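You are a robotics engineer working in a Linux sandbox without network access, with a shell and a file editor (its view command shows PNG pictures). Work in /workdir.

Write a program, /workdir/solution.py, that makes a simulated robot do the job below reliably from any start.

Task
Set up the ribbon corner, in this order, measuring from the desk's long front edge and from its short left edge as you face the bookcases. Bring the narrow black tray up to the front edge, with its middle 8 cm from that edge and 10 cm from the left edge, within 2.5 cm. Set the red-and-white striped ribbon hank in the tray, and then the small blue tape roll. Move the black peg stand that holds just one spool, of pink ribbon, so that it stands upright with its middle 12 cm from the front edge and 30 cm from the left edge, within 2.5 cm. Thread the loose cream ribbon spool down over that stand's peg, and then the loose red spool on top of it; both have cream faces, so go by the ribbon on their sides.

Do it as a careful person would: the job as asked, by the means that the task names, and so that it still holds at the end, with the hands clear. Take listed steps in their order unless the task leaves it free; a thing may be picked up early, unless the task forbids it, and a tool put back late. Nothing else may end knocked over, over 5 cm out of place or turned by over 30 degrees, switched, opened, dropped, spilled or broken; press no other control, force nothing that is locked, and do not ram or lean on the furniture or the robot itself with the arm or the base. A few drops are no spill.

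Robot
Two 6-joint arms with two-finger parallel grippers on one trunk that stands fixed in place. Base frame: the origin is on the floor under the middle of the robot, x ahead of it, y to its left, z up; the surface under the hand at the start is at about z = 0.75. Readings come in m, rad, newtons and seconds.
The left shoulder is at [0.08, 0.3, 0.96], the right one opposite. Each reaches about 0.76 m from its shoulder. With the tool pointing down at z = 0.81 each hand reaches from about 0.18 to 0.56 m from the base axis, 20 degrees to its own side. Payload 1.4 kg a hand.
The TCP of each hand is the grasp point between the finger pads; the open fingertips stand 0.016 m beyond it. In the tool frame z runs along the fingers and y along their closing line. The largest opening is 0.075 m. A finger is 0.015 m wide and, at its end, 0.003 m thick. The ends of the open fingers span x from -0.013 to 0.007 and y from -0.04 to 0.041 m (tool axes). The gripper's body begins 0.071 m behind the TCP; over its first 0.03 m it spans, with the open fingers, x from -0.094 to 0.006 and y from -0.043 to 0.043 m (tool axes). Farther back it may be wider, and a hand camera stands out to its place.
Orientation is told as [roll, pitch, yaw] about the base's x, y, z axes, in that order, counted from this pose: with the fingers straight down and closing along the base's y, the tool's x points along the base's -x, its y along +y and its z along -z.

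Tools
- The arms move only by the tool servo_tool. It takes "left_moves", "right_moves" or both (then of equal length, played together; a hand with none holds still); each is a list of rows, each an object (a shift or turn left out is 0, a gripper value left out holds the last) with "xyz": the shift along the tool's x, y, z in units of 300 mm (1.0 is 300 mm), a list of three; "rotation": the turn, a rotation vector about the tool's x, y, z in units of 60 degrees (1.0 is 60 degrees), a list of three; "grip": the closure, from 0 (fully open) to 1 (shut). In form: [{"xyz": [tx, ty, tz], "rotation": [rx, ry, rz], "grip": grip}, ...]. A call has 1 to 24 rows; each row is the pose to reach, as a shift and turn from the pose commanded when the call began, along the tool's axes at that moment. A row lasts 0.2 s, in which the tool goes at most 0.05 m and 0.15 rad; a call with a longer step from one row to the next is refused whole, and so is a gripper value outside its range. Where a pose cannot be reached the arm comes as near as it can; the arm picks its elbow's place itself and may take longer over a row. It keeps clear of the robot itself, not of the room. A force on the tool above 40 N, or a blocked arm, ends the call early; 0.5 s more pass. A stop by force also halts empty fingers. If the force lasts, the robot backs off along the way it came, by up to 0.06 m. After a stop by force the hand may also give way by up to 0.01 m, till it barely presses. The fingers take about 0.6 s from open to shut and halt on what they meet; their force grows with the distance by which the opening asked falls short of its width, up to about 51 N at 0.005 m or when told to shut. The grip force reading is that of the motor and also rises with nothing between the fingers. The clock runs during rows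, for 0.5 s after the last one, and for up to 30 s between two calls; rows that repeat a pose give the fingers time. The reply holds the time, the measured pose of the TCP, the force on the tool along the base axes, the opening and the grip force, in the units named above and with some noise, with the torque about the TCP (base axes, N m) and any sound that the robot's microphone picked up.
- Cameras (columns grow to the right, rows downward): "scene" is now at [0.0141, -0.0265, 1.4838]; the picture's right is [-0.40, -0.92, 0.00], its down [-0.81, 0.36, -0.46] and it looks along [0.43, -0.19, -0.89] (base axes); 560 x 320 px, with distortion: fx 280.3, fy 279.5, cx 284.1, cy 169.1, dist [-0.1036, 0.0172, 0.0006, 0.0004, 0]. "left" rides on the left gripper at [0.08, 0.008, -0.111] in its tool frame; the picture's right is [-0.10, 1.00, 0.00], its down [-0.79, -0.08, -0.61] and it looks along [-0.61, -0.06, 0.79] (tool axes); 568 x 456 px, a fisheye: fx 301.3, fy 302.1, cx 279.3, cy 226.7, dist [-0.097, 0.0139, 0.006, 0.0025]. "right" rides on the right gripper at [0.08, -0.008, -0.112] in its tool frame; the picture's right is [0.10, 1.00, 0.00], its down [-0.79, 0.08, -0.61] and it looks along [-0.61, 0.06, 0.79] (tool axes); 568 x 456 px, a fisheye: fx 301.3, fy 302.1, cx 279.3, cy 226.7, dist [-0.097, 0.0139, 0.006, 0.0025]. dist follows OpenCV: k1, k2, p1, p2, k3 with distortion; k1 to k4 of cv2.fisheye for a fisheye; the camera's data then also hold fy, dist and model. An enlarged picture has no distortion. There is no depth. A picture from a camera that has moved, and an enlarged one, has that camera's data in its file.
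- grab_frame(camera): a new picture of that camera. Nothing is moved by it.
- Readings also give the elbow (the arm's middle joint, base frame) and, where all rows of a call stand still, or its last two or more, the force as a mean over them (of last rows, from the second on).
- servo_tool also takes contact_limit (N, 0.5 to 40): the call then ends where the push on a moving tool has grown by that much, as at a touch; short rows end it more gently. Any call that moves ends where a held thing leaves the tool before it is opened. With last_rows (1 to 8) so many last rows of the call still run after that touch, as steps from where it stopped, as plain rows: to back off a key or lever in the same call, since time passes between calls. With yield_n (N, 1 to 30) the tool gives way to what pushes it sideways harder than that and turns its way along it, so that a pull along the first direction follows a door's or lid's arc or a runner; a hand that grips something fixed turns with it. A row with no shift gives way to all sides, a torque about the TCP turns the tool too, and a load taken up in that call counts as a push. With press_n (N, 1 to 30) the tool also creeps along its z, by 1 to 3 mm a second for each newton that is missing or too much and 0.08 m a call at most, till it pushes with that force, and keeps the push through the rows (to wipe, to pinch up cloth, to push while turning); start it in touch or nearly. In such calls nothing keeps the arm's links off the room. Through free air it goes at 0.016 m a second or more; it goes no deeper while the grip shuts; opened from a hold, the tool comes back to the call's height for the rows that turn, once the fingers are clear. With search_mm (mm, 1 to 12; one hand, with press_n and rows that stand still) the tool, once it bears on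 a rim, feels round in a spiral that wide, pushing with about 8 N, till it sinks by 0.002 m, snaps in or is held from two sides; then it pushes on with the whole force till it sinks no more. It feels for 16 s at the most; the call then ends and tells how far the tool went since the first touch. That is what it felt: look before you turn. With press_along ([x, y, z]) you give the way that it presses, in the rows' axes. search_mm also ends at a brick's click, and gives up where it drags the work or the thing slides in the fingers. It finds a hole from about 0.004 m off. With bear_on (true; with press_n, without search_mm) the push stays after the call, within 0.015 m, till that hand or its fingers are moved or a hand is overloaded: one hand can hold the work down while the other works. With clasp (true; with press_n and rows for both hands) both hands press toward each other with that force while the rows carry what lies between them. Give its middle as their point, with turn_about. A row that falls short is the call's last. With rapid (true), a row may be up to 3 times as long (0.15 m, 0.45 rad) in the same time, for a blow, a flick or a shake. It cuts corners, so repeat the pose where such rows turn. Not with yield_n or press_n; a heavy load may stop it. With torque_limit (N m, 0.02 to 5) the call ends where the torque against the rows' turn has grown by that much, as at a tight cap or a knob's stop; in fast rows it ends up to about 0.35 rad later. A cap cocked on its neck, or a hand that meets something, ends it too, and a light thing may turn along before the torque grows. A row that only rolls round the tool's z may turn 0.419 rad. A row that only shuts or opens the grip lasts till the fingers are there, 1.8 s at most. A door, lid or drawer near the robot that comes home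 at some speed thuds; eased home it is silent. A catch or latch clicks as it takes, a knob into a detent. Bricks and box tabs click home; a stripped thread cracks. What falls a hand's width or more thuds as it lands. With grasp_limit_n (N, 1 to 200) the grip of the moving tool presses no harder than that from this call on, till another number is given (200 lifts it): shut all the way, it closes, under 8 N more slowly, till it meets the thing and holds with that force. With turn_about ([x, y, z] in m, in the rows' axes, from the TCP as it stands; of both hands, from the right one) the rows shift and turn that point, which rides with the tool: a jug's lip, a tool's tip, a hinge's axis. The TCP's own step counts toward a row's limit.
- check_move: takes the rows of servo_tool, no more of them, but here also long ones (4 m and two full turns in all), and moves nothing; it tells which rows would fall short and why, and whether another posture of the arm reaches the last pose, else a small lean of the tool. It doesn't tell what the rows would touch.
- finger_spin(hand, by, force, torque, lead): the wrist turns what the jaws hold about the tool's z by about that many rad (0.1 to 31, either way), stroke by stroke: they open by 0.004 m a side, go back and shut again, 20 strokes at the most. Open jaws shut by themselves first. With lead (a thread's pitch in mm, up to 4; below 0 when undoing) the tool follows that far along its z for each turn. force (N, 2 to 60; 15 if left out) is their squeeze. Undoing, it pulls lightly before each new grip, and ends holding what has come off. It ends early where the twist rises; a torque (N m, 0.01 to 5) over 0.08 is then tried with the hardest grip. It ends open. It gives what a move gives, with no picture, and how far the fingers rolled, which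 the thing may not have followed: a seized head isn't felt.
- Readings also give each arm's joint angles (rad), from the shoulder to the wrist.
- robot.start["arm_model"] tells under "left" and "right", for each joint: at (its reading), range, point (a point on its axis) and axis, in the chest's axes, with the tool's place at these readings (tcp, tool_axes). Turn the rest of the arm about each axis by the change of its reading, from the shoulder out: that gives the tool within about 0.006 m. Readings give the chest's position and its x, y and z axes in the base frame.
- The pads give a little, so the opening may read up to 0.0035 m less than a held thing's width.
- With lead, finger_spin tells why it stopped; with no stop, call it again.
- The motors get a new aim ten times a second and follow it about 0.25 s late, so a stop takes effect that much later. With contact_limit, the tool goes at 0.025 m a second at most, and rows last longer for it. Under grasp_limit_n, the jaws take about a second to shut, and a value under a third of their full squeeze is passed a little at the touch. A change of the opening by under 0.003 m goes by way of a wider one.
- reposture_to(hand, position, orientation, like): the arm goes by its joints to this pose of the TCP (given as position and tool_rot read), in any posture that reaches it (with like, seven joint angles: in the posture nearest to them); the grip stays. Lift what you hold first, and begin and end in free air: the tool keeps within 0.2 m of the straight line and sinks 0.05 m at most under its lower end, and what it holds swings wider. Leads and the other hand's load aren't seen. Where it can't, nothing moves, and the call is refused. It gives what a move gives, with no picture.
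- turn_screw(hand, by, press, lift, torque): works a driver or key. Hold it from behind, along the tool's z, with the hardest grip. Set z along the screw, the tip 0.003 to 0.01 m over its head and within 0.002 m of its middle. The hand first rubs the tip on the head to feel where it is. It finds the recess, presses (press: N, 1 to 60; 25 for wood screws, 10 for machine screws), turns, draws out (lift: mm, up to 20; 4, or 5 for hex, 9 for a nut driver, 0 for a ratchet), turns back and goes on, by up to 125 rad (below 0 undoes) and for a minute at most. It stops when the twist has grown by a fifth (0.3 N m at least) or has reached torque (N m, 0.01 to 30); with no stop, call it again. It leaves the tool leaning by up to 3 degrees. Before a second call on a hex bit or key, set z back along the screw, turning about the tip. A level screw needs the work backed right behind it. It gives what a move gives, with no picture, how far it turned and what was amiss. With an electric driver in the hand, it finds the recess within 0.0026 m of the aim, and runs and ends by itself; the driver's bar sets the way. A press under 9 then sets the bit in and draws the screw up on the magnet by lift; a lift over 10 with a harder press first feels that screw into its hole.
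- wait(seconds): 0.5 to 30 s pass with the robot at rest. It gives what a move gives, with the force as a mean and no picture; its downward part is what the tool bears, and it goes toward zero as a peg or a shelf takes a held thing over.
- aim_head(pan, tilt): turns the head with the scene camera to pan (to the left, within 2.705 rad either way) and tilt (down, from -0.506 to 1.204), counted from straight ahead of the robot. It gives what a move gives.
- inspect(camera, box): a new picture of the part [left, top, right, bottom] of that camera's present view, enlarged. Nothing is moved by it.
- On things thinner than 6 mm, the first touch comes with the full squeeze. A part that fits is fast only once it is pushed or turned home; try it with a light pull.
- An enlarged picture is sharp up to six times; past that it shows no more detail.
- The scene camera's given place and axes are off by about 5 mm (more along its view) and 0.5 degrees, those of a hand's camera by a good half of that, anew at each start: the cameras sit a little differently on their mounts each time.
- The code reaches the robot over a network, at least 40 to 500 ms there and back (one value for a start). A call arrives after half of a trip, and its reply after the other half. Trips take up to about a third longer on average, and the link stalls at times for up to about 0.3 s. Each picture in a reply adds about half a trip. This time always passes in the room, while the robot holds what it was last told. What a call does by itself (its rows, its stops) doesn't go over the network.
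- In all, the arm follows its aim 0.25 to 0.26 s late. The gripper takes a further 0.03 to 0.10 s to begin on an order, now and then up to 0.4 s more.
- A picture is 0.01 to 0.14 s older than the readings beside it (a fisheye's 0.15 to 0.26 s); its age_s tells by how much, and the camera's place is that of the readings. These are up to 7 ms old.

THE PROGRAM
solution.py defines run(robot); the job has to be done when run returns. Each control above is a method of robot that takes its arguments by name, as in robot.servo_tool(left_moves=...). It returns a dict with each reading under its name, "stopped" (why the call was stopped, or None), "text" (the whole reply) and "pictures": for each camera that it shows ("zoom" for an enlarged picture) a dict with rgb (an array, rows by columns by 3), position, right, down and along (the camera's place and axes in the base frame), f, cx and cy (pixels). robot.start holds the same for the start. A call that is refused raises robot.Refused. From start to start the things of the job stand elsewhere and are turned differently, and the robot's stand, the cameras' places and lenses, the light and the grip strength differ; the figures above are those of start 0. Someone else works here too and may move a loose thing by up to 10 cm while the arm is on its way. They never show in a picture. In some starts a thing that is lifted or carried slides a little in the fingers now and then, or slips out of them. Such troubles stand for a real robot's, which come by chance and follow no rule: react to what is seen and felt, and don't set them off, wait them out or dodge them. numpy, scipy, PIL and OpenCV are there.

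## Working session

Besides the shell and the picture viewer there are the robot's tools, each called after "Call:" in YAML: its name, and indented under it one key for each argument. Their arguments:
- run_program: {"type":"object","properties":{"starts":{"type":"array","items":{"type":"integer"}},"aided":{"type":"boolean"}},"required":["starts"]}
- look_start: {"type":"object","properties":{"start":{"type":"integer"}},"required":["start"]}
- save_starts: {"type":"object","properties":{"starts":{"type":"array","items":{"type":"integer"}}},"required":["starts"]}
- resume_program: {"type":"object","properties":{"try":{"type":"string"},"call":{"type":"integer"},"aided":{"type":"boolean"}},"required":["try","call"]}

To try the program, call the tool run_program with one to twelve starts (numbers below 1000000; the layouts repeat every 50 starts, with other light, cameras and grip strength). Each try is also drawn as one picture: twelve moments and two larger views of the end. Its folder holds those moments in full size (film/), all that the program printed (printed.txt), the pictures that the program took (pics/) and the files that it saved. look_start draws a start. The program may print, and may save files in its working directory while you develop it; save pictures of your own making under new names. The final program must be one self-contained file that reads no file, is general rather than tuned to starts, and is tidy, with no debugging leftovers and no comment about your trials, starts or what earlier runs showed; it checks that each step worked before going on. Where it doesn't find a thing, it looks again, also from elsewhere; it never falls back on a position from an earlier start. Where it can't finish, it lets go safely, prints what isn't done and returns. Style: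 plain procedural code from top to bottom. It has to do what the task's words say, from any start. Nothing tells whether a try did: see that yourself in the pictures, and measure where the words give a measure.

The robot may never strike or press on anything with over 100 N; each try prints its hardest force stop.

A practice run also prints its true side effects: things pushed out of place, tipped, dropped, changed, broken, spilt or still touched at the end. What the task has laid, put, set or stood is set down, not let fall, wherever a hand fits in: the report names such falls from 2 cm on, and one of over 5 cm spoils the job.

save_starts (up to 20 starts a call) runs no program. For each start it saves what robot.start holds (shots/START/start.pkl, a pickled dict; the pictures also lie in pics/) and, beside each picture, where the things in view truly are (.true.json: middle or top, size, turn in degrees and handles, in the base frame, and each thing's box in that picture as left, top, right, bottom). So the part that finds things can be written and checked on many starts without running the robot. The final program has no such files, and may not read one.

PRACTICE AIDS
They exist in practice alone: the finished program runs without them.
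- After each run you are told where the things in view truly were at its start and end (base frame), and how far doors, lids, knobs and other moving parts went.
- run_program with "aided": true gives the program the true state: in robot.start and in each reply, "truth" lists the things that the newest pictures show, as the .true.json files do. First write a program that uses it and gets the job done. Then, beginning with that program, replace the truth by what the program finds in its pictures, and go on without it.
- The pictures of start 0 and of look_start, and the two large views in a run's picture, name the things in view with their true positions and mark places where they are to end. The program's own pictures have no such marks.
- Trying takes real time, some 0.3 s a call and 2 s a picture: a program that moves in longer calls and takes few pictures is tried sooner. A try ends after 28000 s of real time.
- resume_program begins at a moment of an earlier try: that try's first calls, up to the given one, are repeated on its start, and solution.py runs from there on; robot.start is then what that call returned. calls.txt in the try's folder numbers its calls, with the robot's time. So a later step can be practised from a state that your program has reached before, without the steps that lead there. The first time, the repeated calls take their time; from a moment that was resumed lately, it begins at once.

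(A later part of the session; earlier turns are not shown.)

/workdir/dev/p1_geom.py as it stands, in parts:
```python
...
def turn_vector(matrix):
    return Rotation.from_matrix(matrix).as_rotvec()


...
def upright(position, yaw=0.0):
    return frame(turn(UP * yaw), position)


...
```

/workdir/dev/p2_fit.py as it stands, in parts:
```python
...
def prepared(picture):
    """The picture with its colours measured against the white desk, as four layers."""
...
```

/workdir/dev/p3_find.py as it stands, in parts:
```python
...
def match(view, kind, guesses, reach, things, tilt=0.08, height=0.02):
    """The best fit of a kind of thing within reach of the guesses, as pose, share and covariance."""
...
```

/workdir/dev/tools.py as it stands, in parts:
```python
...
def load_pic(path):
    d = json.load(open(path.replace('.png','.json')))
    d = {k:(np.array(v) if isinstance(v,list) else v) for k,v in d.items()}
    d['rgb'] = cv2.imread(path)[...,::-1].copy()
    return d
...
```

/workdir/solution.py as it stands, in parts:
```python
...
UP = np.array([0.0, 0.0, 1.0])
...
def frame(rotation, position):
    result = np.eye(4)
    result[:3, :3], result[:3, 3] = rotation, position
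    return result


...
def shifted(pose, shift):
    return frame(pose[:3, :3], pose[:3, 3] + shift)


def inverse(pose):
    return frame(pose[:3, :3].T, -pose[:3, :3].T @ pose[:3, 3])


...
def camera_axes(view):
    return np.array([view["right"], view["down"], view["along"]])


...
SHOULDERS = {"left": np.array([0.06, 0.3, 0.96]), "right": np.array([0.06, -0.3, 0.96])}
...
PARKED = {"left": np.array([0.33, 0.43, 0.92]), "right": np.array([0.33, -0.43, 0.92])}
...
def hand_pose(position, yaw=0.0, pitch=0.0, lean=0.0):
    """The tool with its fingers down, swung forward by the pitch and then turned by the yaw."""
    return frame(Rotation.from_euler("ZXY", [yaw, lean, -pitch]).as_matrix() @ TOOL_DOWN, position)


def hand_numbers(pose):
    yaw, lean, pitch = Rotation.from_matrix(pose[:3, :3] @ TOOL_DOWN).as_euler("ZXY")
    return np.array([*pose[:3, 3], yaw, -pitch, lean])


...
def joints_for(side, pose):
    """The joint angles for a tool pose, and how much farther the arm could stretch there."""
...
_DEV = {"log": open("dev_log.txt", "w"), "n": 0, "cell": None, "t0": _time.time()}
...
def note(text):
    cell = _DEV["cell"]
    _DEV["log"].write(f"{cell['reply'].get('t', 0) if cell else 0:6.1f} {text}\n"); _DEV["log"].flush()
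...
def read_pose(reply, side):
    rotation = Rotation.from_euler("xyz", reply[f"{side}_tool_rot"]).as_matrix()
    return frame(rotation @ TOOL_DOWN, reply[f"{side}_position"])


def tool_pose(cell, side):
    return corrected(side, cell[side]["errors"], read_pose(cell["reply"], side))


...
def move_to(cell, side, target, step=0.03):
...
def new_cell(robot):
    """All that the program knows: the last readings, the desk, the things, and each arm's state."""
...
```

View /workdir/view/a.png

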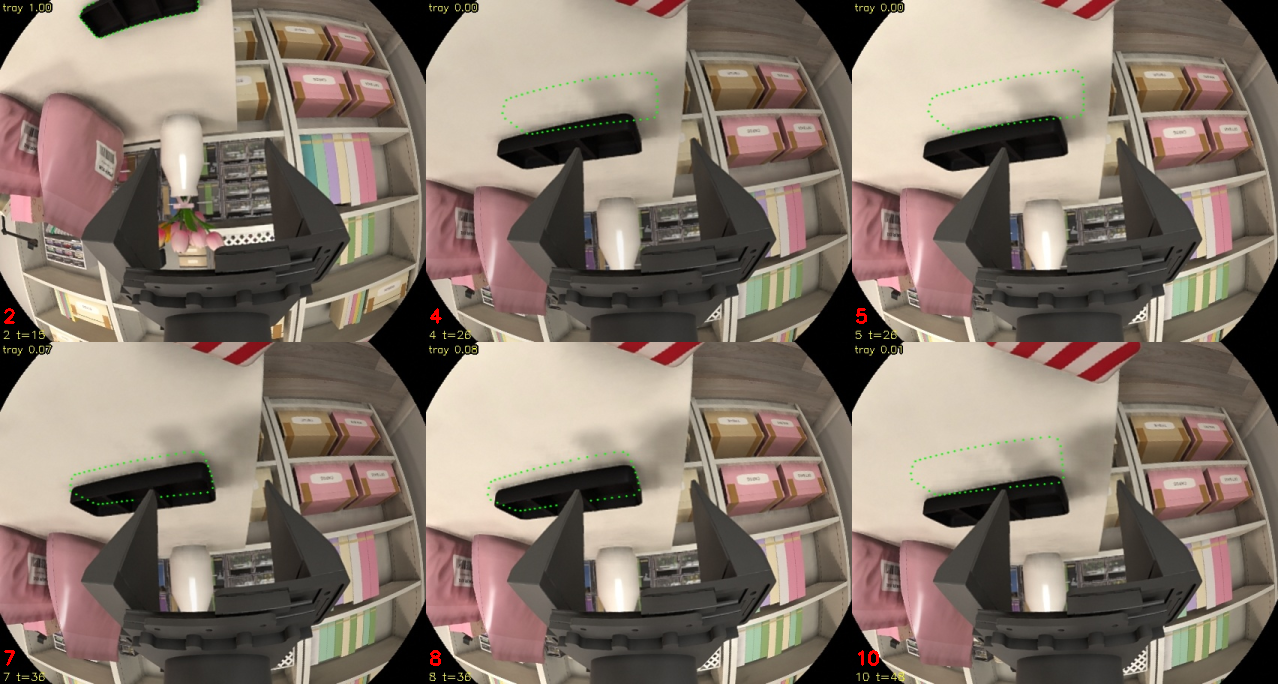

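```bash
cd /workdir && cat dev/build.py && cp solution.py /tmp/solution_keep.py && cat > dev/exp8.py <<'EOF'


def run(robot):
    cell = new_cell(robot)
    _DEV["cell"] = cell
    for side in SHOULDERS:
        move_to(cell, side, shifted(tool_pose(cell, side), UP * 0.04))
        move_to(cell, side, hand_pose(PARKED[side]))
    def poll(tag, target, n=7):
        r = cell["reply"]
        note(f"{tag} want {np.round(hand_numbers(target), 3)} joints {np.round(np.degrees(joints_for('left', target)[0]), 1)} stretch {joints_for('left', target)[1]:.3f}")
        t0 = r["t"]
        for k in range(n + 1):
            note(f"   dt {r['t'] - t0:.2f} off {np.round((read_pose(r, 'left') - target)[:3, 3] * 1e3, 1)} joints {np.round(np.degrees(r['left_joint angles']), 1)}")
            r = robot.grab_frame(camera="left")
        cell["reply"] = r
    high, low = hand_pose([0.667, 0.219, 0.921], 0, 0.663), hand_pose([0.667, 0.219, 0.85], 0, 0.663)
    for tag, target, step in (("high", high, 0.03), ("low", low, 0.03), ("high", high, 0.03), ("park", hand_pose(PARKED["left"]), 0.03),
                              ("near", hand_pose([0.5, 0.2, 0.92], 0, 0.3), 0.03), ("near low", hand_pose([0.5, 0.2, 0.85], 0, 0.3), 0.03)):
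        move_to(cell, "left", target, step)
        poll(tag, target)
EOF
cat /tmp/solution_keep.py dev/exp8.py > solution.py
```

```text
import sys,re
final = len(sys.argv)>1 and sys.argv[1]=='final'
parts=['p1_geom','p2_fit','p3_find','p4_arm']+([] if final else ['devlog'])+['p5_move','p6_look','p7_plan','p8_task']
src=''.join(open(f'/workdir/dev/{p}.py').read().rstrip('\n')+'\n\n\n' for p in parts).rstrip('\n')+'\n'
if final: src=''.join(l for l in src.splitlines(True) if not l.rstrip().endswith('#DEV'))
open('/workdir/solution.py','w').write(src)
compile(src,'solution.py','exec'); print(len(src.splitlines()),'lines')
```

Call:
run_program:
  starts: [15]

```text
start 15: the program crashed; ended at 10 s after 6 calls; force stops 0; side effects: none; picture: runs/030_start15/film.png
truly, at the start (base frame, m): ribbon tray middle [0.678, 0.144, 0.758], turned 0.0 degrees; white packing desk middle [0.755, -0.9, 0.375], turned -90.0 degrees; striped ribbon hank middle [0.536, 0.229, 0.757], turned -129.0 degrees; ribbon tray top [0.678, 0.144, 0.754], turned 0.0 degrees; washi tape roll middle [0.444, 0.021, 0.758], turned -151.0 degrees; tall ribbon stand middle [0.536, -0.055, 0.82], turned -120.0 degrees; ribbon spool middle [0.515, -0.165, 0.762], turned -161.0 degrees; ribbon spool middle [0.341, -0.148, 0.762], turned 82.0 degrees; sheet of tissue paper middle [0.405, -0.39, 0.75], its own corners [[0.305, -0.265, 0.75], [0.305, -0.515, 0.75], [0.505, -0.515, 0.75], [0.505, -0.265, 0.75]], 100% lying open; ribbon spool middle [0.536, -0.055, 0.77], turned -120.0 degrees; flat yellow parcel middle [0.703, -0.428, 0.757], turned -32.0 degrees; flat pink parcel middle [0.708, -0.434, 0.764], turned -31.0 degrees; bubble wrap sheet middle [0.699, -0.445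, 0.752], turned -90.0 degrees; small filled mailer middle [0.748, -0.427, 0.833], turned -90.0 degrees; crumpled filled mailer middle [0.826, -0.238, 0.85], turned -90.0 degrees
truly, at the end (base frame, m): ribbon tray middle [0.678, 0.144, 0.758], turned 0.0 degrees; white packing desk middle [0.755, -0.9, 0.375], turned -90.0 degrees; striped ribbon hank middle [0.536, 0.229, 0.757], turned -129.0 degrees; ribbon tray top [0.678, 0.144, 0.754], turned 0.0 degrees; washi tape roll middle [0.444, 0.021, 0.758], turned -151.0 degrees; tall ribbon stand middle [0.536, -0.055, 0.82], turned -120.0 degrees; ribbon spool middle [0.515, -0.165, 0.762], turned -161.0 degrees; ribbon spool middle [0.341, -0.148, 0.762], turned 82.0 degrees; sheet of tissue paper middle [0.405, -0.39, 0.75], its own corners [[0.305, -0.265, 0.75], [0.305, -0.515, 0.75], [0.505, -0.515, 0.75], [0.505, -0.265, 0.75]], 100% lying open; ribbon spool middle [0.536, -0.055, 0.77], turned -120.0 degrees; flat yellow parcel middle [0.703, -0.428, 0.757], turned -32.0 degrees; flat pink parcel middle [0.708, -0.434, 0.764], turned -31.0 degrees; bubble wrap sheet middle [0.699, -0.445, 0.752], turned -90.0 degrees; order card middle [0.58, -0.715, 0.75], turned -90.0 degrees; small filled mailer middle [0.748, -0.427, 0.833], turned -90.0 degrees; pink tulip bunch middle [1.075, 0.105, 0.925], turned -90.0 degrees
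Traceback (most recent call last):
  File "solution.py", line 1758, in run
    poll(tag, target)
    ~~~~^^^^^^^^^^^^^
  File "solution.py", line 1751, in poll
    note(f"   dt {r['t'] - t0:.2f} off {np.round((read_pose(r, 'left') - target)[:3, 3] * 1e3, 1)} joints {np.round(np.degrees(r['left_joint angles']), 1)}")
                  ~^^^^^
KeyError: 't'
```

```bash
cd /workdir && cp /tmp/solution_keep.py solution.py; cat runs/030_start15/dev_log.txt
```

```text
   9.7 high want [ 0.667  0.219  0.921 -0.     0.663  0.   ] joints [-8.6 62.  15.8 64.6  5.3  6.8] stretch 0.002
   9.7    dt 0.00 off [ -4.7  -4.2 -15.2] joints [ 8.9 62.8  0.  30.7 50.6 95.1  6.8]
```

```bash
cd /workdir && cat > dev/exp8.py <<'EOF'


def run(robot):
    cell = new_cell(robot)
    _DEV["cell"] = cell
    for side in SHOULDERS:
        move_to(cell, side, shifted(tool_pose(cell, side), UP * 0.04))
        move_to(cell, side, hand_pose(PARKED[side]))
    lens = cell["left"]["lens"]
    def poll(tag, target, n=6):
        r = cell["reply"]
        note(f"{tag} want {np.round(hand_numbers(target), 3)} joints {np.round(np.degrees(joints_for('left', target)[0]), 1)} stretch {joints_for('left', target)[1]:.3f}")
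        note(f"   reply off {np.round((read_pose(r, 'left') - target)[:3, 3] * 1e3, 1)} joints {np.round(np.degrees(r['left_joint angles']), 1)}")
        for k in range(n):
            view = robot.grab_frame(camera="left")["pictures"]["left"]
            reading = frame(camera_axes(view).T, view["position"]) @ inverse(frame(camera_axes(lens).T, lens["position"]))
            note(f"   pic off {np.round((reading - target)[:3, 3] * 1e3, 1)} joints {np.round(np.degrees(joints_for('left', reading)[0]), 1)}")
        r = cell["reply"] = robot.wait(seconds=1)
        note(f"   waited off {np.round((read_pose(r, 'left') - target)[:3, 3] * 1e3, 1)} joints {np.round(np.degrees(r['left_joint angles']), 1)}")
    high, low = hand_pose([0.667, 0.219, 0.921], 0, 0.663), hand_pose([0.667, 0.219, 0.85], 0, 0.663)
    for tag, target, step in (("high", high, 0.03), ("low", low, 0.03), ("high", high, 0.03), ("park", hand_pose(PARKED["left"]), 0.03),
                              ("near", hand_pose([0.5, 0.2, 0.92], 0, 0.3), 0.03), ("near low", hand_pose([0.5, 0.2, 0.85], 0, 0.3), 0.03)):
        move_to(cell, "left", target, step)
        poll(tag, target)
EOF
cat /tmp/solution_keep.py dev/exp8.py > solution.py
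```

```text
(no output)
```

Call:
run_program:
  starts: [15]

```text
start 15: the program ran to its end; ended at 35 s after 52 calls; force stops 0; side effects: none; picture: runs/031_start15/film.png
truly, at the start (base frame, m): ribbon tray middle [0.678, 0.144, 0.758], turned 0.0 degrees; white packing desk middle [0.755, -0.9, 0.375], turned -90.0 degrees; striped ribbon hank middle [0.536, 0.229, 0.757], turned -129.0 degrees; ribbon tray top [0.678, 0.144, 0.754], turned 0.0 degrees; washi tape roll middle [0.444, 0.021, 0.758], turned -151.0 degrees; tall ribbon stand middle [0.536, -0.055, 0.82], turned -120.0 degrees; ribbon spool middle [0.515, -0.165, 0.762], turned -161.0 degrees; ribbon spool middle [0.341, -0.148, 0.762], turned 82.0 degrees; sheet of tissue paper middle [0.405, -0.39, 0.75], its own corners [[0.305, -0.265, 0.75], [0.305, -0.515, 0.75], [0.505, -0.515, 0.75], [0.505, -0.265, 0.75]], 100% lying open; ribbon spool middle [0.536, -0.055, 0.77], turned -120.0 degrees; flat yellow parcel middle [0.703, -0.428, 0.757], turned -32.0 degrees; flat pink parcel middle [0.708, -0.434, 0.764], turned -31.0 degrees; bubble wrap sheet middle [0.699, -0.445, 0.752], turned -90.0 degrees; small filled mailer middle [0.748, -0.427, 0.833], turned -90.0 degrees; crumpled filled mailer middle [0.826, -0.238, 0.85], turned -90.0 degrees
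truly, at the end (base frame, m): ribbon tray middle [0.678, 0.144, 0.758], turned 0.0 degrees; white packing desk middle [0.755, -0.9, 0.375], turned -90.0 degrees; striped ribbon hank middle [0.536, 0.229, 0.757], turned -129.0 degrees; ribbon tray top [0.678, 0.144, 0.754], turned 0.0 degrees; washi tape roll middle [0.444, 0.021, 0.758], turned -151.0 degrees; tall ribbon stand middle [0.536, -0.055, 0.82], turned -120.0 degrees; ribbon spool middle [0.515, -0.165, 0.762], turned -161.0 degrees; ribbon spool middle [0.341, -0.148, 0.762], turned 82.0 degrees; sheet of tissue paper middle [0.405, -0.39, 0.75], its own corners [[0.305, -0.265, 0.75], [0.305, -0.515, 0.75], [0.505, -0.515, 0.75], [0.505, -0.265, 0.75]], 100% lying open; ribbon spool middle [0.536, -0.055, 0.77], turned -120.0 degrees; flat yellow parcel middle [0.703, -0.428, 0.757], turned -32.0 degrees; flat pink parcel middle [0.708, -0.434, 0.764], turned -31.0 degrees; bubble wrap sheet middle [0.699, -0.445, 0.752], turned -90.0 degrees; order card middle [0.58, -0.715, 0.75], turned -90.0 degrees; small filled mailer middle [0.748, -0.427, 0.833], turned -90.0 degrees
```

```bash
cd /workdir && cp /tmp/solution_keep.py solution.py; cat runs/031_start15/dev_log.txt; cat runs/031_start15/calls.txt | head -22
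```

```text
   9.6 high want [ 0.667  0.219  0.921 -0.     0.663  0.   ] joints [-8.6 62.  15.8 64.6  5.3  6.8] stretch 0.002
   9.6    reply off [ -5.4  -3.3 -19.5] joints [ 8.8 64.5  0.  27.8 52.7 94.9  6.8]
   9.6    pic off [ -5.9  -3.  -24.3] joints [-8.8 64.9 14.2 66.5  4.9  6.7]
   9.6    pic off [ -4.8  -3.3 -22.2] joints [-8.8 64.8 14.1 66.3  4.9  6.7]
   9.6    pic off [ -3.   -3.5 -15.7] joints [-8.8 63.9 14.8 65.6  4.9  6.7]
   9.6    pic off [ -1.1  -3.8 -12. ] joints [-8.8 63.8 14.4 65.4  4.9  6.7]
   9.6    pic off [ -0.7  -3.9 -11.5] joints [-8.8 63.9 14.1 65.5  4.9  6.7]
   9.6    pic off [ -0.9  -3.9 -11.7] joints [-8.8 63.9 14.2 65.5  4.9  6.7]
  12.2    waited off [ -2.9  -3.7 -14.3] joints [ 8.8 63.7  0.  28.6 51.6 94.9  6.8]
  13.4 low want [ 0.667  0.219  0.85  -0.     0.663  0.   ] joints [-8.6 60.  35.8 46.5  5.3  6.8] stretch 0.022
  13.4    reply off [ 5.4 -0.2 32.1] joints [ 8.6 56.7  0.  50.1 32.  95.5  6.8]
  13.4    pic off [ 4.1 -0.2 29.3] joints [-8.6 56.9 36.4 46.1  5.5  6.7]
  13.4    pic off [ 4.1 -0.3 29.8] joints [-8.6 56.9 36.3 46.3  5.5  6.7]
  13.4    pic off [ 1.8 -0.4 25.8] joints [-8.6 56.9 36.9 46.2  5.5  6.7]
  13.4    pic off [ 3. -0. 28.] joints [-8.6 56.9 36.6 46.3  5.5  6.7]
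  13.4    pic off [ 4.4 -0.4 30.1] joints [-8.6 56.9 36.2 46.3  5.5  6.7]
  13.4    pic off [ 5.5 -0.4 32.2] joints [-8.6 56.9 35.9 46.3  5.5  6.7]
  15.9    waited off [ 5.  -0.3 32.3] joints [ 8.6 56.8  0.  49.7 32.5 95.5  6.8]
  17.1 high want [ 0.667  0.219  0.921 -0.     0.663  0.   ] joints [-8.6 62.  15.8 64.6  5.3  6.8] stretch 0.002
  17.1    reply off [ -4.2   0.3 -36.1] joints [ 8.6 67.1  0.  26.1 53.1 95.3  6.7]
  17.1    pic off [ -4.7   0.8 -41.9] joints [-8.6 67.5 12.6 66.8  5.4  6.7]
  17.1    pic off [ -4.9   0.6 -43.3] joints [-8.6 67.8 12.3 66.9  5.4  6.7]
  17.1    pic off [ -2.2   0.1 -38.6] joints [-8.6 67.5 12.2 66.4  5.4  6.7]
  17.1    pic off [ -1.5   0.2 -37.5] joints [-8.6 67.4 12.3 66.2  5.4  6.7]
  17.1    pic off [ -1.8   0.3 -38.1] joints [-8.6 67.3 12.5 66.2  5.4  6.7]
  17.1    pic off [ -1.6   0.3 -37.8] joints [-8.6 67.4 12.4 66.2  5.4  6.7]
  19.6    waited off [ -3.6   0.4 -40.5] joints [ 8.6 67.4  0.  26.6 52.5 95.3  6.7]
  23.3 park want [ 0.33  0.43  0.92 -0.   -0.    0.  ] joints [ 22.5  16.   86.2  77.8   0.  -22.5] stretch 0.136
  23.3    reply off [-1.8 -2.6  2.2] joints [-22.9  14.3   0.  101.4  63.1  88.6 -22.7]
  23.3    pic off [-2.  -2.4  1.9] joints [ 23.   14.2  87.8  76.8  -1.3 -22.8]
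  23.3    pic off [-2.  -2.4  1.9] joints [ 23.   14.2  87.8  76.8  -1.3 -22.8]
  23.3    pic off [-2.  -2.4  1.9] joints [ 23.   14.2  87.8  76.8  -1.3 -22.8]
  23.3    pic off [-2.  -2.4  1.9] joints [ 23.   14.2  87.8  76.8  -1.3 -22.8]
  23.3    pic off [-2.  -2.3  1.9] joints [ 23.   14.2  87.8  76.8  -1.3 -22.8]
  23.3    pic off [-2.  -2.3  1.9] joints [ 23.   14.2  87.8  76.8  -1.3 -22.8]
  25.8    waited off [-1.5 -2.4  2.5] joints [-22.9  14.3   0.  101.3  63.1  88.6 -22.7]
  28.6 near want [ 0.5   0.2   0.92 -0.    0.3   0.  ] joints [-13.   34.8  58.4  70.    3.8  12.5] stretch 0.063
  28.6    reply off [1.5 0.9 4.7] joints [13.  34.5  0.  71.6 56.5 94.1 11.7]
  28.6    pic off [1.9 1.  4.5] joints [-13.   34.5  57.9  70.2   4.1  11.7]
  28.6    pic off [1.9 1.  4.5] joints [-13.   34.5  57.9  70.2   4.1  11.7]
  28.6    pic off [1.9 1.  4.6] joints [-13.   34.5  57.9  70.2   4.1  11.7]
  28.6    pic off [1.9 1.  4.6] joints [-13.   34.5  57.9  70.2   4.1  11.7]
  28.6    pic off [1.9 1.  4.6] joints [-13.   34.5  57.9  70.2   4.1  11.7]
  28.6    pic off [1.9 1.  4.6] joints [-13.   34.5  57.9  70.2   4.2  11.7]
  31.1    waited off [1.6 0.9 4.8] joints [13.  34.6  0.  71.5 56.5 94.1 11.7]
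  32.5 near low want [ 0.5   0.2   0.85 -0.    0.3   0.  ] joints [-13.   37.8  69.7  55.7   3.8  12.5] stretch 0.090
  32.5    reply off [1.2 1.2 0.3] joints [12.8 37.9  0.  83.2 42.  93.8 12.4]
  32.5    pic off [ 1.   1.2 -0. ] joints [-12.9  37.9  69.5  55.8   3.9  12.4]
  32.5    pic off [1.  1.2 0.1] joints [-12.9  37.9  69.5  55.8   3.9  12.4]
  32.5    pic off [1.  1.2 0.1] joints [-12.9  37.9  69.5  55.7   3.9  12.4]
  32.5    pic off [1.  1.2 0.1] joints [-12.9  37.9  69.5  55.7   3.9  12.4]
  32.5    pic off [1.  1.2 0.1] joints [-12.9  37.9  69.5  55.7   3.9  12.4]
  32.5    pic off [1.  1.2 0.1] joints [-12.9  37.9  69.5  55.7   3.9  12.4]
  35.2    waited off [0.6 1.  0.1] joints [12.9 38.   0.  83.2 42.  93.8 12.4]
1 1.2 s servo_tool
2 3.0 s servo_tool
3 4.2 s servo_tool
4 6.0 s servo_tool
5 9.6 s servo_tool
6 9.7 s grab_frame
7 9.9 s grab_frame
8 10.0 s grab_frame
9 10.2 s grab_frame
10 10.3 s grab_frame
11 10.5 s grab_frame
12 12.2 s wait
13 13.4 s servo_tool
14 13.5 s grab_frame
15 13.6 s grab_frame
16 13.8 s grab_frame
17 13.9 s grab_frame
18 14.1 s grab_frame
19 14.2 s grab_frame
20 15.9 s wait
21 17.1 s servo_tool
22 17.2 s grab_frame
```

```bash
cd /workdir && cat > dev/t32.py <<'EOF'
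exec(open('/workdir/dev/t13.py').read().split("if __name__")[0])
import glob
run=sys.argv[1]; tray=upright([0.678,0.144,0.75825])
for f in sorted(glob.glob(f'runs/{run}/pics/*_left.png'))[1:]:
    v=prepared(load_pic(f))
    best=max((match(v,'tray',[shifted(tray,[0,0,dz])],0.035,{},0.12,0.04) for dz in (0,-0.04,0.04)),key=lambda r:r[1])
    pose,share,_=best
    print(f[-12:-9],'share %.2f'%share,'read cam',np.round(v['position'],4),'seen-true',np.round((pose-tray)[:3,3]*1e3,1),'tilt',np.round(np.degrees(turn_vector(pose[:3,:3])),1),'age',v['age_s'])
EOF
python3 dev/t32.py 031_start15
```

```text
007 share 1.00 read cam [0.5313 0.2248 0.9438] seen-true [-35.1   2.6 -46.3] tilt [1.  8.1 2.2] age 0.187
008 share 1.00 read cam [0.5321 0.2246 0.945 ] seen-true [-32.3   2.2 -40.7] tilt [1.  7.5 2.2] age 0.171
009 share 1.00 read cam [0.5331 0.2245 0.9493] seen-true [-26.7   1.4 -32. ] tilt [0.6 6.4 2.1] age 0.198
010 share 1.00 read cam [0.5345 0.2243 0.9515] seen-true [-20.2   0.7 -27. ] tilt [0.4 5.9 2. ] age 0.182
011 share 1.00 read cam [0.5348 0.2242 0.9518] seen-true [-17.6   0.3 -25.4] tilt [0.5 5.7 2.1] age 0.175
012 share 1.00 read cam [0.5347 0.2242 0.9517] seen-true [-12.1  -0.3 -20.6] tilt [0.2 5.  2. ] age 0.169
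016 share 1.00 read cam [0.5369 0.2266 0.912 ] seen-true [25.  -1.5 13.7] tilt [-0.9  0.5  1.9] age 0.181
017 share 1.00 read cam [0.5369 0.2265 0.9125] seen-true [24.6 -1.6 15.1] tilt [-0.9  0.3  1.9] age 0.198
018 share 1.00 read cam [0.5349 0.2264 0.9099] seen-true [15.9 -0.9  4.7] tilt [-0.6  1.6  2. ] age 0.192
019 share 1.00 read cam [0.5359 0.2267 0.9115] seen-true [15.  -0.4  4.3] tilt [-0.6  1.7  2. ] age 0.176
020 share 1.00 read cam [0.5371 0.2264 0.9128] seen-true [11.9 -0.3  0.7] tilt [-0.6  2.   1.9] age 0.193
021 share 1.00 read cam [0.5381 0.2264 0.9142] seen-true [ 4.2  0.6 -6.7] tilt [-0.4  3.   2. ] age 0.177
024 share 1.00 read cam [0.5334 0.227  0.9291] seen-true [-30.6   4.7 -44.1] tilt [0.7 7.8 2.2] age 0.179
026 share 1.00 read cam [0.5334 0.2268 0.928 ] seen-true [-30.6   4.5 -41.5] tilt [0.7 8.1 2.2] age 0.172
027 share 1.00 read cam [0.5353 0.2265 0.9306] seen-true [-24.4   3.5 -34.6] tilt [0.3 7.1 2. ] age 0.199
028 share 1.00 read cam [0.5358 0.2266 0.9312] seen-true [-22.7   3.5 -33. ] tilt [0.4 7.  2.1] age 0.183
029 share 1.00 read cam [0.5356 0.2267 0.9308] seen-true [-20.4   3.4 -30.8] tilt [0.3 6.8 2.1] age 0.2
030 share 1.00 read cam [0.5357 0.2267 0.931 ] seen-true [-13.4   2.6 -24.1] tilt [0.2 5.8 2.1] age 0.194
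034 share 0.25 read cam [0.2447 0.4367 1.0321] seen-true [  8.4 -28.2 -27. ] tilt [-1.4  2.2  1. ] age 0.19
035 share 0.25 read cam [0.2447 0.4367 1.0321] seen-true [  9.7 -29.  -27.5] tilt [-1.7  2.8  0. ] age 0.174
036 share 0.25 read cam [0.2447 0.4367 1.0321] seen-true [  9.3 -29.1 -27.5] tilt [-1.7  2.5  0.7] age 0.201
037 share 0.24 read cam [0.2447 0.4367 1.0321] seen-true [  7.1 -27.  -26.7] tilt [-1.9  1.6  0.9] age 0.184
038 share 0.24 read cam [0.2447 0.4367 1.0321] seen-true [  8.3 -28.1 -26.9] tilt [-1.3  2.1  1.2] age 0.168
039 share 0.24 read cam [0.2447 0.4367 1.0321] seen-true [ -3.8 -16.3 -19.2] tilt [-1.6  2.6  0.3] age 0.185
043 share 1.00 read cam [0.3913 0.2096 1.0073] seen-true [ -4.9   8.8 -18. ] tilt [1.1 4.4 2.5] age 0.179
044 share 1.00 read cam [0.3913 0.2096 1.0073] seen-true [ -4.9   8.7 -18.1] tilt [1.1 4.4 2.5] age 0.196
045 share 1.00 read cam [0.3913 0.2096 1.0073] seen-true [ -5.    8.7 -18. ] tilt [1.1 4.4 2.5] age 0.2
046 share 1.00 read cam [0.3913 0.2096 1.0073] seen-true [ -4.9   8.7 -18. ] tilt [1.1 4.4 2.5] age 0.183
047 share 1.00 read cam [0.3913 0.2096 1.0073] seen-true [ -4.9   8.8 -18.1] tilt [1.  4.4 2.4] age 0.2
048 share 1.00 read cam [0.3913 0.2096 1.0073] seen-true [ -5.    8.8 -18. ] tilt [1.1 4.4 2.5] age 0.174
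051 share 0.83 read cam [0.3912 0.2088 0.9338] seen-true [  4.9  10.  -23.7] tilt [0.1 3.3 1.6] age 0.187
052 share 0.83 read cam [0.3911 0.2088 0.9339] seen-true [  4.2   9.7 -20.9] tilt [0.2 3.4 1.5] age 0.194
053 share 0.83 read cam [0.3911 0.2088 0.9339] seen-true [  4.    9.7 -20.5] tilt [0.2 3.4 1.5] age 0.198
054 share 0.84 read cam [0.3911 0.2088 0.9339] seen-true [  3.9   9.7 -20.4] tilt [0.2 3.4 1.5] age 0.191
055 share 0.84 read cam [0.3911 0.2088 0.9339] seen-true [  3.9   9.7 -20.4] tilt [0.2 3.4 1.5] age 0.185
056 share 0.83 read cam [0.3911 0.2088 0.9339] seen-true [  4.1   9.7 -20.5] tilt [0.2 3.4 1.6] age 0.169
```

```bash
cd /workdir && cat > dev/exp8.py <<'EOF'


def run(robot):
    cell = new_cell(robot)
    _DEV["cell"] = cell
    for side in SHOULDERS:
        move_to(cell, side, shifted(tool_pose(cell, side), UP * 0.04))
        move_to(cell, side, hand_pose(PARKED[side]))
    lens = cell["left"]["lens"]
    tray = upright([0.678, 0.144, 0.75825])
    def poll(tag, target, waits):
        r = cell["reply"]
        note(f"{tag} want {np.round(hand_numbers(target), 3)} joints {np.round(np.degrees(joints_for('left', target)[0]), 1)} F {r['left_wrist_force']}")
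        if tag == "high": note(r["text"][:600])
        for w in waits:
            if w: r = cell["reply"] = robot.wait(seconds=w)
            view = prepared(robot.grab_frame(camera="left")["pictures"]["left"])
            reading = frame(camera_axes(view).T, view["position"]) @ inverse(frame(camera_axes(lens).T, lens["position"]))
            pose, share, _ = max((match(view, 'tray', [shifted(tray, [0, 0, dz])], 0.035, {}, 0.12, 0.04) for dz in (0, -0.04)), key=lambda r: r[1])
            note(f"   off {np.round((reading - target)[:3, 3] * 1e3, 1)} joints {np.round(np.degrees(joints_for('left', reading)[0][:4]), 1)} seen {np.round((pose - tray)[:3, 3] * 1e3, 1)} tilt {np.degrees(turn_vector(pose[:3, :3]))[1]:.1f} F {r['left_wrist_force']}")
    high, low = hand_pose([0.667, 0.219, 0.921], 0, 0.663), hand_pose([0.667, 0.219, 0.85], 0, 0.663)
    mid, high2, low2 = hand_pose([0.667, 0.219, 0.89], 0, 0.663), hand_pose([0.64, 0.219, 0.92], 0, 0.663), hand_pose([0.64, 0.219, 0.85], 0, 0.663)
    W = (0, 0.5, 0.5, 1, 1, 2)
    for tag, target, step, waits in (("high", high, 0.03, W), ("low", low, 0.03, W), ("high slow", high, 0.006, W[:4]), ("low slow", low, 0.006, W[:4]),
                                     ("mid", mid, 0.03, W[:4]), ("low", low, 0.03, W[:4]), ("high2", high2, 0.03, W[:4]), ("low2", low2, 0.03, W[:4])):
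        move_to(cell, "left", target, step)
        poll(tag, target, waits)
EOF
cat /tmp/solution_keep.py dev/exp8.py > solution.py
```

```text
(no output)
```

Call:
run_program:
  starts: [15]

```text
start 15: the program ran to its end; ended at 68 s after 76 calls; force stops 0; side effects: none; picture: runs/032_start15/film.png
truly, at the start (base frame, m): ribbon tray middle [0.678, 0.144, 0.758], turned 0.0 degrees; white packing desk middle [0.755, -0.9, 0.375], turned -90.0 degrees; striped ribbon hank middle [0.536, 0.229, 0.757], turned -129.0 degrees; ribbon tray top [0.678, 0.144, 0.754], turned 0.0 degrees; washi tape roll middle [0.444, 0.021, 0.758], turned -151.0 degrees; tall ribbon stand middle [0.536, -0.055, 0.82], turned -120.0 degrees; ribbon spool middle [0.515, -0.165, 0.762], turned -161.0 degrees; ribbon spool middle [0.341, -0.148, 0.762], turned 82.0 degrees; sheet of tissue paper middle [0.405, -0.39, 0.75], its own corners [[0.305, -0.265, 0.75], [0.305, -0.515, 0.75], [0.505, -0.515, 0.75], [0.505, -0.265, 0.75]], 100% lying open; ribbon spool middle [0.536, -0.055, 0.77], turned -120.0 degrees; flat yellow parcel middle [0.703, -0.428, 0.757], turned -32.0 degrees; flat pink parcel middle [0.708, -0.434, 0.764], turned -31.0 degrees; bubble wrap sheet middle [0.699, -0.445, 0.752], turned -90.0 degrees; small filled mailer middle [0.748, -0.427, 0.833], turned -90.0 degrees; crumpled filled mailer middle [0.826, -0.238, 0.85], turned -90.0 degrees
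truly, at the end (base frame, m): ribbon tray middle [0.678, 0.144, 0.758], turned 0.0 degrees; white packing desk middle [0.755, -0.9, 0.375], turned -90.0 degrees; striped ribbon hank middle [0.536, 0.229, 0.757], turned -129.0 degrees; ribbon tray top [0.678, 0.144, 0.754], turned 0.0 degrees; washi tape roll middle [0.444, 0.021, 0.758], turned -151.0 degrees; tall ribbon stand middle [0.536, -0.055, 0.82], turned -120.0 degrees; ribbon spool middle [0.515, -0.165, 0.762], turned -161.0 degrees; ribbon spool middle [0.341, -0.148, 0.762], turned 82.0 degrees; sheet of tissue paper middle [0.405, -0.39, 0.75], its own corners [[0.305, -0.265, 0.75], [0.305, -0.515, 0.75], [0.505, -0.515, 0.75], [0.505, -0.265, 0.75]], 100% lying open; ribbon spool middle [0.536, -0.055, 0.77], turned -120.0 degrees; flat yellow parcel middle [0.703, -0.428, 0.757], turned -32.0 degrees; flat pink parcel middle [0.708, -0.434, 0.764], turned -31.0 degrees; bubble wrap sheet middle [0.699, -0.445, 0.752], turned -90.0 degrees; order card middle [0.58, -0.715, 0.75], turned -90.0 degrees; small filled mailer middle [0.748, -0.427, 0.833], turned -90.0 degrees
```

```bash
cd /workdir && cp /tmp/solution_keep.py solution.py; cat runs/032_start15/dev_log.txt
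```

```text
   9.6 high want [ 0.667  0.219  0.921 -0.     0.663  0.   ] joints [-8.6 62.  15.8 64.6  5.3  6.8] F [12.8, -1.1, 1.8]
   9.6 t: 9.6
left_position: [0.6616, 0.2157, 0.9015]
left_tool_rot: [0.002, -0.616, -0.009]
left_wrist_force: [12.8, -1.1, 1.8]
left_wrist_torque: [0.03, 0.12, -0.06]
left_opening: 0.075
left_gripper_force: 0.0
left_joint angles: [0.154, 1.126, 0.0, 0.485, 0.92, 1.656, 0.119]
left_elbow: [0.3149, 0.2599, 1.073]
right_position: [0.3301, -0.4302, 0.9204]
right_tool_rot: [-0.007, 0.002, -0.005]
right_wrist_force: [3.2, -1.6, 0.4]
right_wrist_torque: [-0.04, 0.09, -0.03]
right_opening: 0.075
right_gripper_force: 0.1
right_joint angles: [-0.391, 0.283, 0.0, 1.742, 1.117, 1.578, -0.386]
right_elbow: [0.14
   9.6    off [ -5.9  -3.  -24.3] joints [-8.8 64.9 14.2 66.5] seen [-35.1   2.6 -46.3] tilt 8.1 F [12.8, -1.1, 1.8]
  11.0    off [ -2.2  -3.7 -14.1] joints [-8.8 63.9 14.5 65.6] seen [ 1.8 -1.7 -7.6] tilt 3.3 F [10.2, -1.4, 2.0]
  12.3    off [ -2.2  -3.8 -14.1] joints [-8.8 63.9 14.5 65.6] seen [ 1.8 -1.8 -7.6] tilt 3.3 F [10.2, -1.7, 1.9]
  14.1    off [ -2.3  -3.8 -14.1] joints [-8.8 63.9 14.6 65.5] seen [ 1.8 -1.7 -7.7] tilt 3.3 F [9.9, -0.9, 1.1]
  15.9    off [ -2.3  -3.8 -14.1] joints [-8.8 63.9 14.6 65.6] seen [ 1.9 -1.7 -7.7] tilt 3.3 F [9.9, -1.2, 0.7]
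  18.8    off [ -2.4  -3.9 -14.1] joints [-8.9 63.9 14.6 65.6] seen [ 1.9 -1.7 -7.6] tilt 3.4 F [9.6, -1.4, 1.7]
  20.2 low want [ 0.667  0.219  0.85  -0.     0.663  0.   ] joints [-8.6 60.  35.8 46.5  5.3  6.8] F [-7.3, 0.7, -1.0]
  20.2    off [ 3.9 -0.  29.6] joints [-8.6 56.6 37.  45.7] seen [23.2 -0.3 13.3] tilt 0.5 F [-7.3, 0.7, -1.0]
  21.6    off [ 6.1 -0.2 33.5] joints [-8.6 56.7 36.1 46. ] seen [ 0.9  1.1 -9.6] tilt 3.4 F [-13.9, 1.1, -0.6]
  22.9    off [ 6.2 -0.1 33.6] joints [-8.6 56.7 36.1 46. ] seen [ 0.9  1.1 -9.6] tilt 3.4 F [-13.1, 2.0, -2.2]
  24.7    off [ 6.3 -0.1 33.6] joints [-8.6 56.7 36.  46. ] seen [ 1.   1.  -9.7] tilt 3.4 F [-13.6, 1.9, -1.5]
  26.5    off [ 6.4 -0.  33.6] joints [-8.6 56.7 36.  46. ] seen [ 0.9  1.1 -9.6] tilt 3.4 F [-13.3, 1.5, -0.8]
  29.4    off [ 6.5  0.  33.7] joints [-8.6 56.7 36.  46. ] seen [ 0.9  1.  -9.7] tilt 3.3 F [-12.3, 1.7, -1.8]
  32.0 high slow want [ 0.667  0.219  0.921 -0.     0.663  0.   ] joints [-8.6 62.  15.8 64.6  5.3  6.8] F [-2.7, -0.6, -1.5]
  32.0    off [ -8.7   1.  -46.2] joints [-8.5 68.2 11.7 68.6] seen [-33.4   5.5 -47. ] tilt 9.1 F [-2.7, -0.6, -1.5]
  33.3    off [ -3.4   0.4 -41.3] joints [-8.5 67.9 11.7 67.4] seen [ 5.5  1.1 -9.6] tilt 3.9 F [7.6, -2.3, -0.6]
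  34.8    off [ -3.4   0.4 -41.2] joints [-8.5 67.9 11.7 67.4] seen [ 8.9  0.7 -6.1] tilt 3.4 F [8.1, -2.3, -0.1]
  36.6    off [ -3.4   0.5 -41.1] joints [-8.5 67.9 11.7 67.4] seen [ 9.   0.7 -6.2] tilt 3.4 F [8.2, -1.5, -1.3]
  38.8 low slow want [ 0.667  0.219  0.85  -0.     0.663  0.   ] joints [-8.6 60.  35.8 46.5  5.3  6.8] F [-13.4, 1.7, -2.8]
  38.8    off [ 4.7 -0.3 32.1] joints [-8.6 56.2 37.2 45.3] seen [48.9 -6.3 37.9] tilt -1.4 F [-13.4, 1.7, -2.8]
  40.1    off [ 6.6 -0.8 35.5] joints [-8.6 56.2 36.8 45.3] seen [ 7.5 -1.2 -3. ] tilt 2.4 F [-12.4, 2.2, -2.4]
  41.5    off [ 7.3 -0.7 36.1] joints [-8.6 56.3 36.5 45.3] seen [ 0.9 -0.4 -9.7] tilt 3.3 F [-11.0, 1.9, -2.2]
  43.3    off [ 7.4 -0.7 36.3] joints [-8.6 56.3 36.5 45.4] seen [ 0.8 -0.5 -9.6] tilt 3.3 F [-11.6, 2.6, -1.8]
  44.5 mid want [ 0.667  0.219  0.89  -0.     0.663  0.   ] joints [-8.6 59.6 27.5 55.2  5.3  6.8] F [4.9, -0.9, 2.5]
  44.5    off [ 2.4  0.1 -8.9] joints [-8.4 61.7 25.2 56.1] seen [ 0.1  1.2 -9.8] tilt 3.5 F [4.9, -0.9, 2.5]
  45.9    off [ 2.4  0.1 -9.2] joints [-8.5 61.7 25.1 56.1] seen [ 1.1  1.  -8.9] tilt 3.5 F [4.4, -1.3, 2.4]
  47.2    off [ 2.3  0.2 -9.3] joints [-8.5 61.7 25.2 56.1] seen [ 1.   1.  -8.8] tilt 3.5 F [5.1, -0.3, 1.6]
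  49.0    off [ 2.2  0.3 -9.6] joints [-8.4 61.7 25.3 56.1] seen [ 1.   1.  -8.9] tilt 3.5 F [4.5, -0.6, 2.8]
  50.6 low want [ 0.667  0.219  0.85  -0.     0.663  0.   ] joints [-8.6 60.  35.8 46.5  5.3  6.8] F [-6.8, 0.6, -0.7]
  50.6    off [-1.2 -0.7  2.7] joints [-8.7 59.5 36.1 46.7] seen [ 1.9 -0.9 -9.3] tilt 3.5 F [-6.8, 0.6, -0.7]
  52.0    off [-1.2 -0.8  2.8] joints [-8.7 59.5 36.2 46.7] seen [ 2.  -1.  -9.2] tilt 3.5 F [1.3, 0.9, -1.2]
  53.3    off [-1.2 -0.8  3. ] joints [-8.7 59.5 36.2 46.7] seen [ 2.  -1.  -9.1] tilt 3.5 F [1.1, 0.2, -0.6]
  55.1    off [-1.1 -0.8  3. ] joints [-8.7 59.5 36.1 46.7] seen [ 2.1 -0.9 -9.2] tilt 3.5 F [1.8, 0.3, -0.5]
  56.8 high2 want [ 0.64   0.219  0.92  -0.     0.663  0.   ] joints [-9.  49.5 39.4 53.5  5.5  7.1] F [0.9, 1.1, -2.9]
  56.8    off [ 0.5  1.1 -6.4] joints [-8.9 50.6 38.5 54. ] seen [ -1.9  -1.  -10.8] tilt 3.6 F [0.9, 1.1, -2.9]
  58.1    off [ 0.5  1.  -6.3] joints [-8.9 50.5 38.6 54. ] seen [ -2.   -0.9 -10.8] tilt 3.7 F [1.2, -0.3, -1.4]
  59.4    off [ 0.5  0.9 -6.1] joints [-8.9 50.5 38.5 54. ] seen [ -2.   -1.  -10.8] tilt 3.6 F [0.9, 0.8, -1.8]
  61.3    off [ 0.5  0.8 -6. ] joints [-8.9 50.5 38.6 54. ] seen [ -2.   -1.  -10.8] tilt 3.6 F [1.5, 0.3, -1.5]
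  62.9 low2 want [ 0.64   0.219  0.85  -0.     0.663  0.   ] joints [-9.  51.7 51.4 39.3  5.5  7.1] F [0.6, -0.3, 1.1]
  62.9    off [ 0.5 -0.1  2.6] joints [-9.  51.4 51.4 39.3] seen [  0.9  -0.5 -11.6] tilt 3.8 F [0.6, -0.3, 1.1]
  64.2    off [ 0.5 -0.1  2.5] joints [-9.  51.5 51.4 39.3] seen [  0.9  -0.4 -11.5] tilt 3.8 F [0.5, -0.3, 1.8]
  65.6    off [ 0.4 -0.2  2.3] joints [-9.  51.5 51.4 39.3] seen [  0.9  -0.5 -11.6] tilt 3.8 F [-0.4, -0.1, 2.4]
  67.4    off [ 0.3 -0.2  2.1] joints [-9.  51.5 51.4 39.2] seen [  0.9  -0.4 -11.6] tilt 3.8 F [1.0, 0.1, 1.9]
```

```bash
cd /workdir && python3 - <<'EOF'
s=open('dev/exp8.py').read()
i=s.index("    high, low = hand_pose")
s=s[:i]+'''    def at(elbow, z):
        xs = np.arange(0.5, 0.72, 0.0002)
        e = np.array([joints_for("left", hand_pose([x, 0.15, z], 0, 0.663))[0][2] for x in xs])
        return hand_pose([xs[np.argmin(np.abs(e - np.radians(elbow)))], 0.15, z], 0, 0.663)
    for elbow, z in ((45, 0.9), (25, 0.92), (45, 0.86), (22, 0.92), (45, 0.86), (19, 0.92), (45, 0.86), (16, 0.92), (45, 0.86), (22, 0.84), (45, 0.86), (18, 0.84), (45, 0.86)):
        target = at(elbow, z)
        move_to(cell, "left", target, 0.024)
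        poll("e", target, (0, 1.0))
'''
s=s.replace("upright([0.678, 0.144, 0.75825])","upright([0.681, 0.082, 0.75825])")
open('dev/exp8.py','w').write(s)
EOF
cat /tmp/solution_keep.py dev/exp8.py > solution.py
```

```text
(no output)
```

Call:
run_program:
  starts: [6]

```text
start 6: the program ran to its end; ended at 57 s after 56 calls; force stops 0; side effects: none; picture: runs/033_start6/film.png
truly, at the start (base frame, m): ribbon tray middle [0.681, 0.082, 0.758], turned 0.0 degrees; white packing desk middle [0.755, -0.95, 0.375], turned -90.0 degrees; striped ribbon hank middle [0.553, 0.162, 0.757], turned -148.0 degrees; ribbon tray top [0.681, 0.082, 0.754], turned 0.0 degrees; washi tape roll middle [0.501, 0.012, 0.758], turned 100.0 degrees; tall ribbon stand middle [0.52, -0.096, 0.82], turned -139.0 degrees; ribbon spool middle [0.498, -0.215, 0.762], turned -9.0 degrees; ribbon spool middle [0.388, -0.209, 0.762], turned 171.0 degrees; sheet of tissue paper middle [0.405, -0.44, 0.75], its own corners [[0.305, -0.315, 0.75], [0.305, -0.565, 0.75], [0.505, -0.565, 0.75], [0.505, -0.315, 0.75]], 100% lying open; ribbon spool middle [0.52, -0.096, 0.77], turned -139.0 degrees; flat yellow parcel middle [0.703, -0.478, 0.757], turned -32.0 degrees; flat pink parcel middle [0.708, -0.484, 0.764], turned -31.0 degrees; bubble wrap sheet middle [0.699, -0.495, 0.752], turned -90.0 degrees; small filled mailer middle [0.748, -0.477, 0.833], turned -90.0 degrees; crumpled filled mailer middle [0.826, -0.288, 0.85], turned -90.0 degrees
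truly, at the end (base frame, m): ribbon tray middle [0.681, 0.082, 0.758], turned 0.0 degrees; white packing desk middle [0.755, -0.95, 0.375], turned -90.0 degrees; striped ribbon hank middle [0.553, 0.162, 0.757], turned -148.0 degrees; ribbon tray top [0.681, 0.082, 0.754], turned 0.0 degrees; washi tape roll middle [0.501, 0.012, 0.758], turned 100.0 degrees; tall ribbon stand middle [0.52, -0.096, 0.82], turned -139.0 degrees; ribbon spool middle [0.498, -0.215, 0.762], turned -9.0 degrees; ribbon spool middle [0.388, -0.209, 0.762], turned 171.0 degrees; sheet of tissue paper middle [0.405, -0.44, 0.75], its own corners [[0.305, -0.315, 0.75], [0.305, -0.565, 0.75], [0.505, -0.565, 0.75], [0.505, -0.315, 0.75]], 100% lying open; ribbon spool middle [0.52, -0.096, 0.77], turned -139.0 degrees; flat yellow parcel middle [0.703, -0.478, 0.757], turned -32.0 degrees; flat pink parcel middle [0.708, -0.484, 0.764], turned -31.0 degrees; bubble wrap sheet middle [0.699, -0.495, 0.752], turned -90.0 degrees; small filled mailer middle [0.748, -0.477, 0.833], turned -90.0 degrees
```

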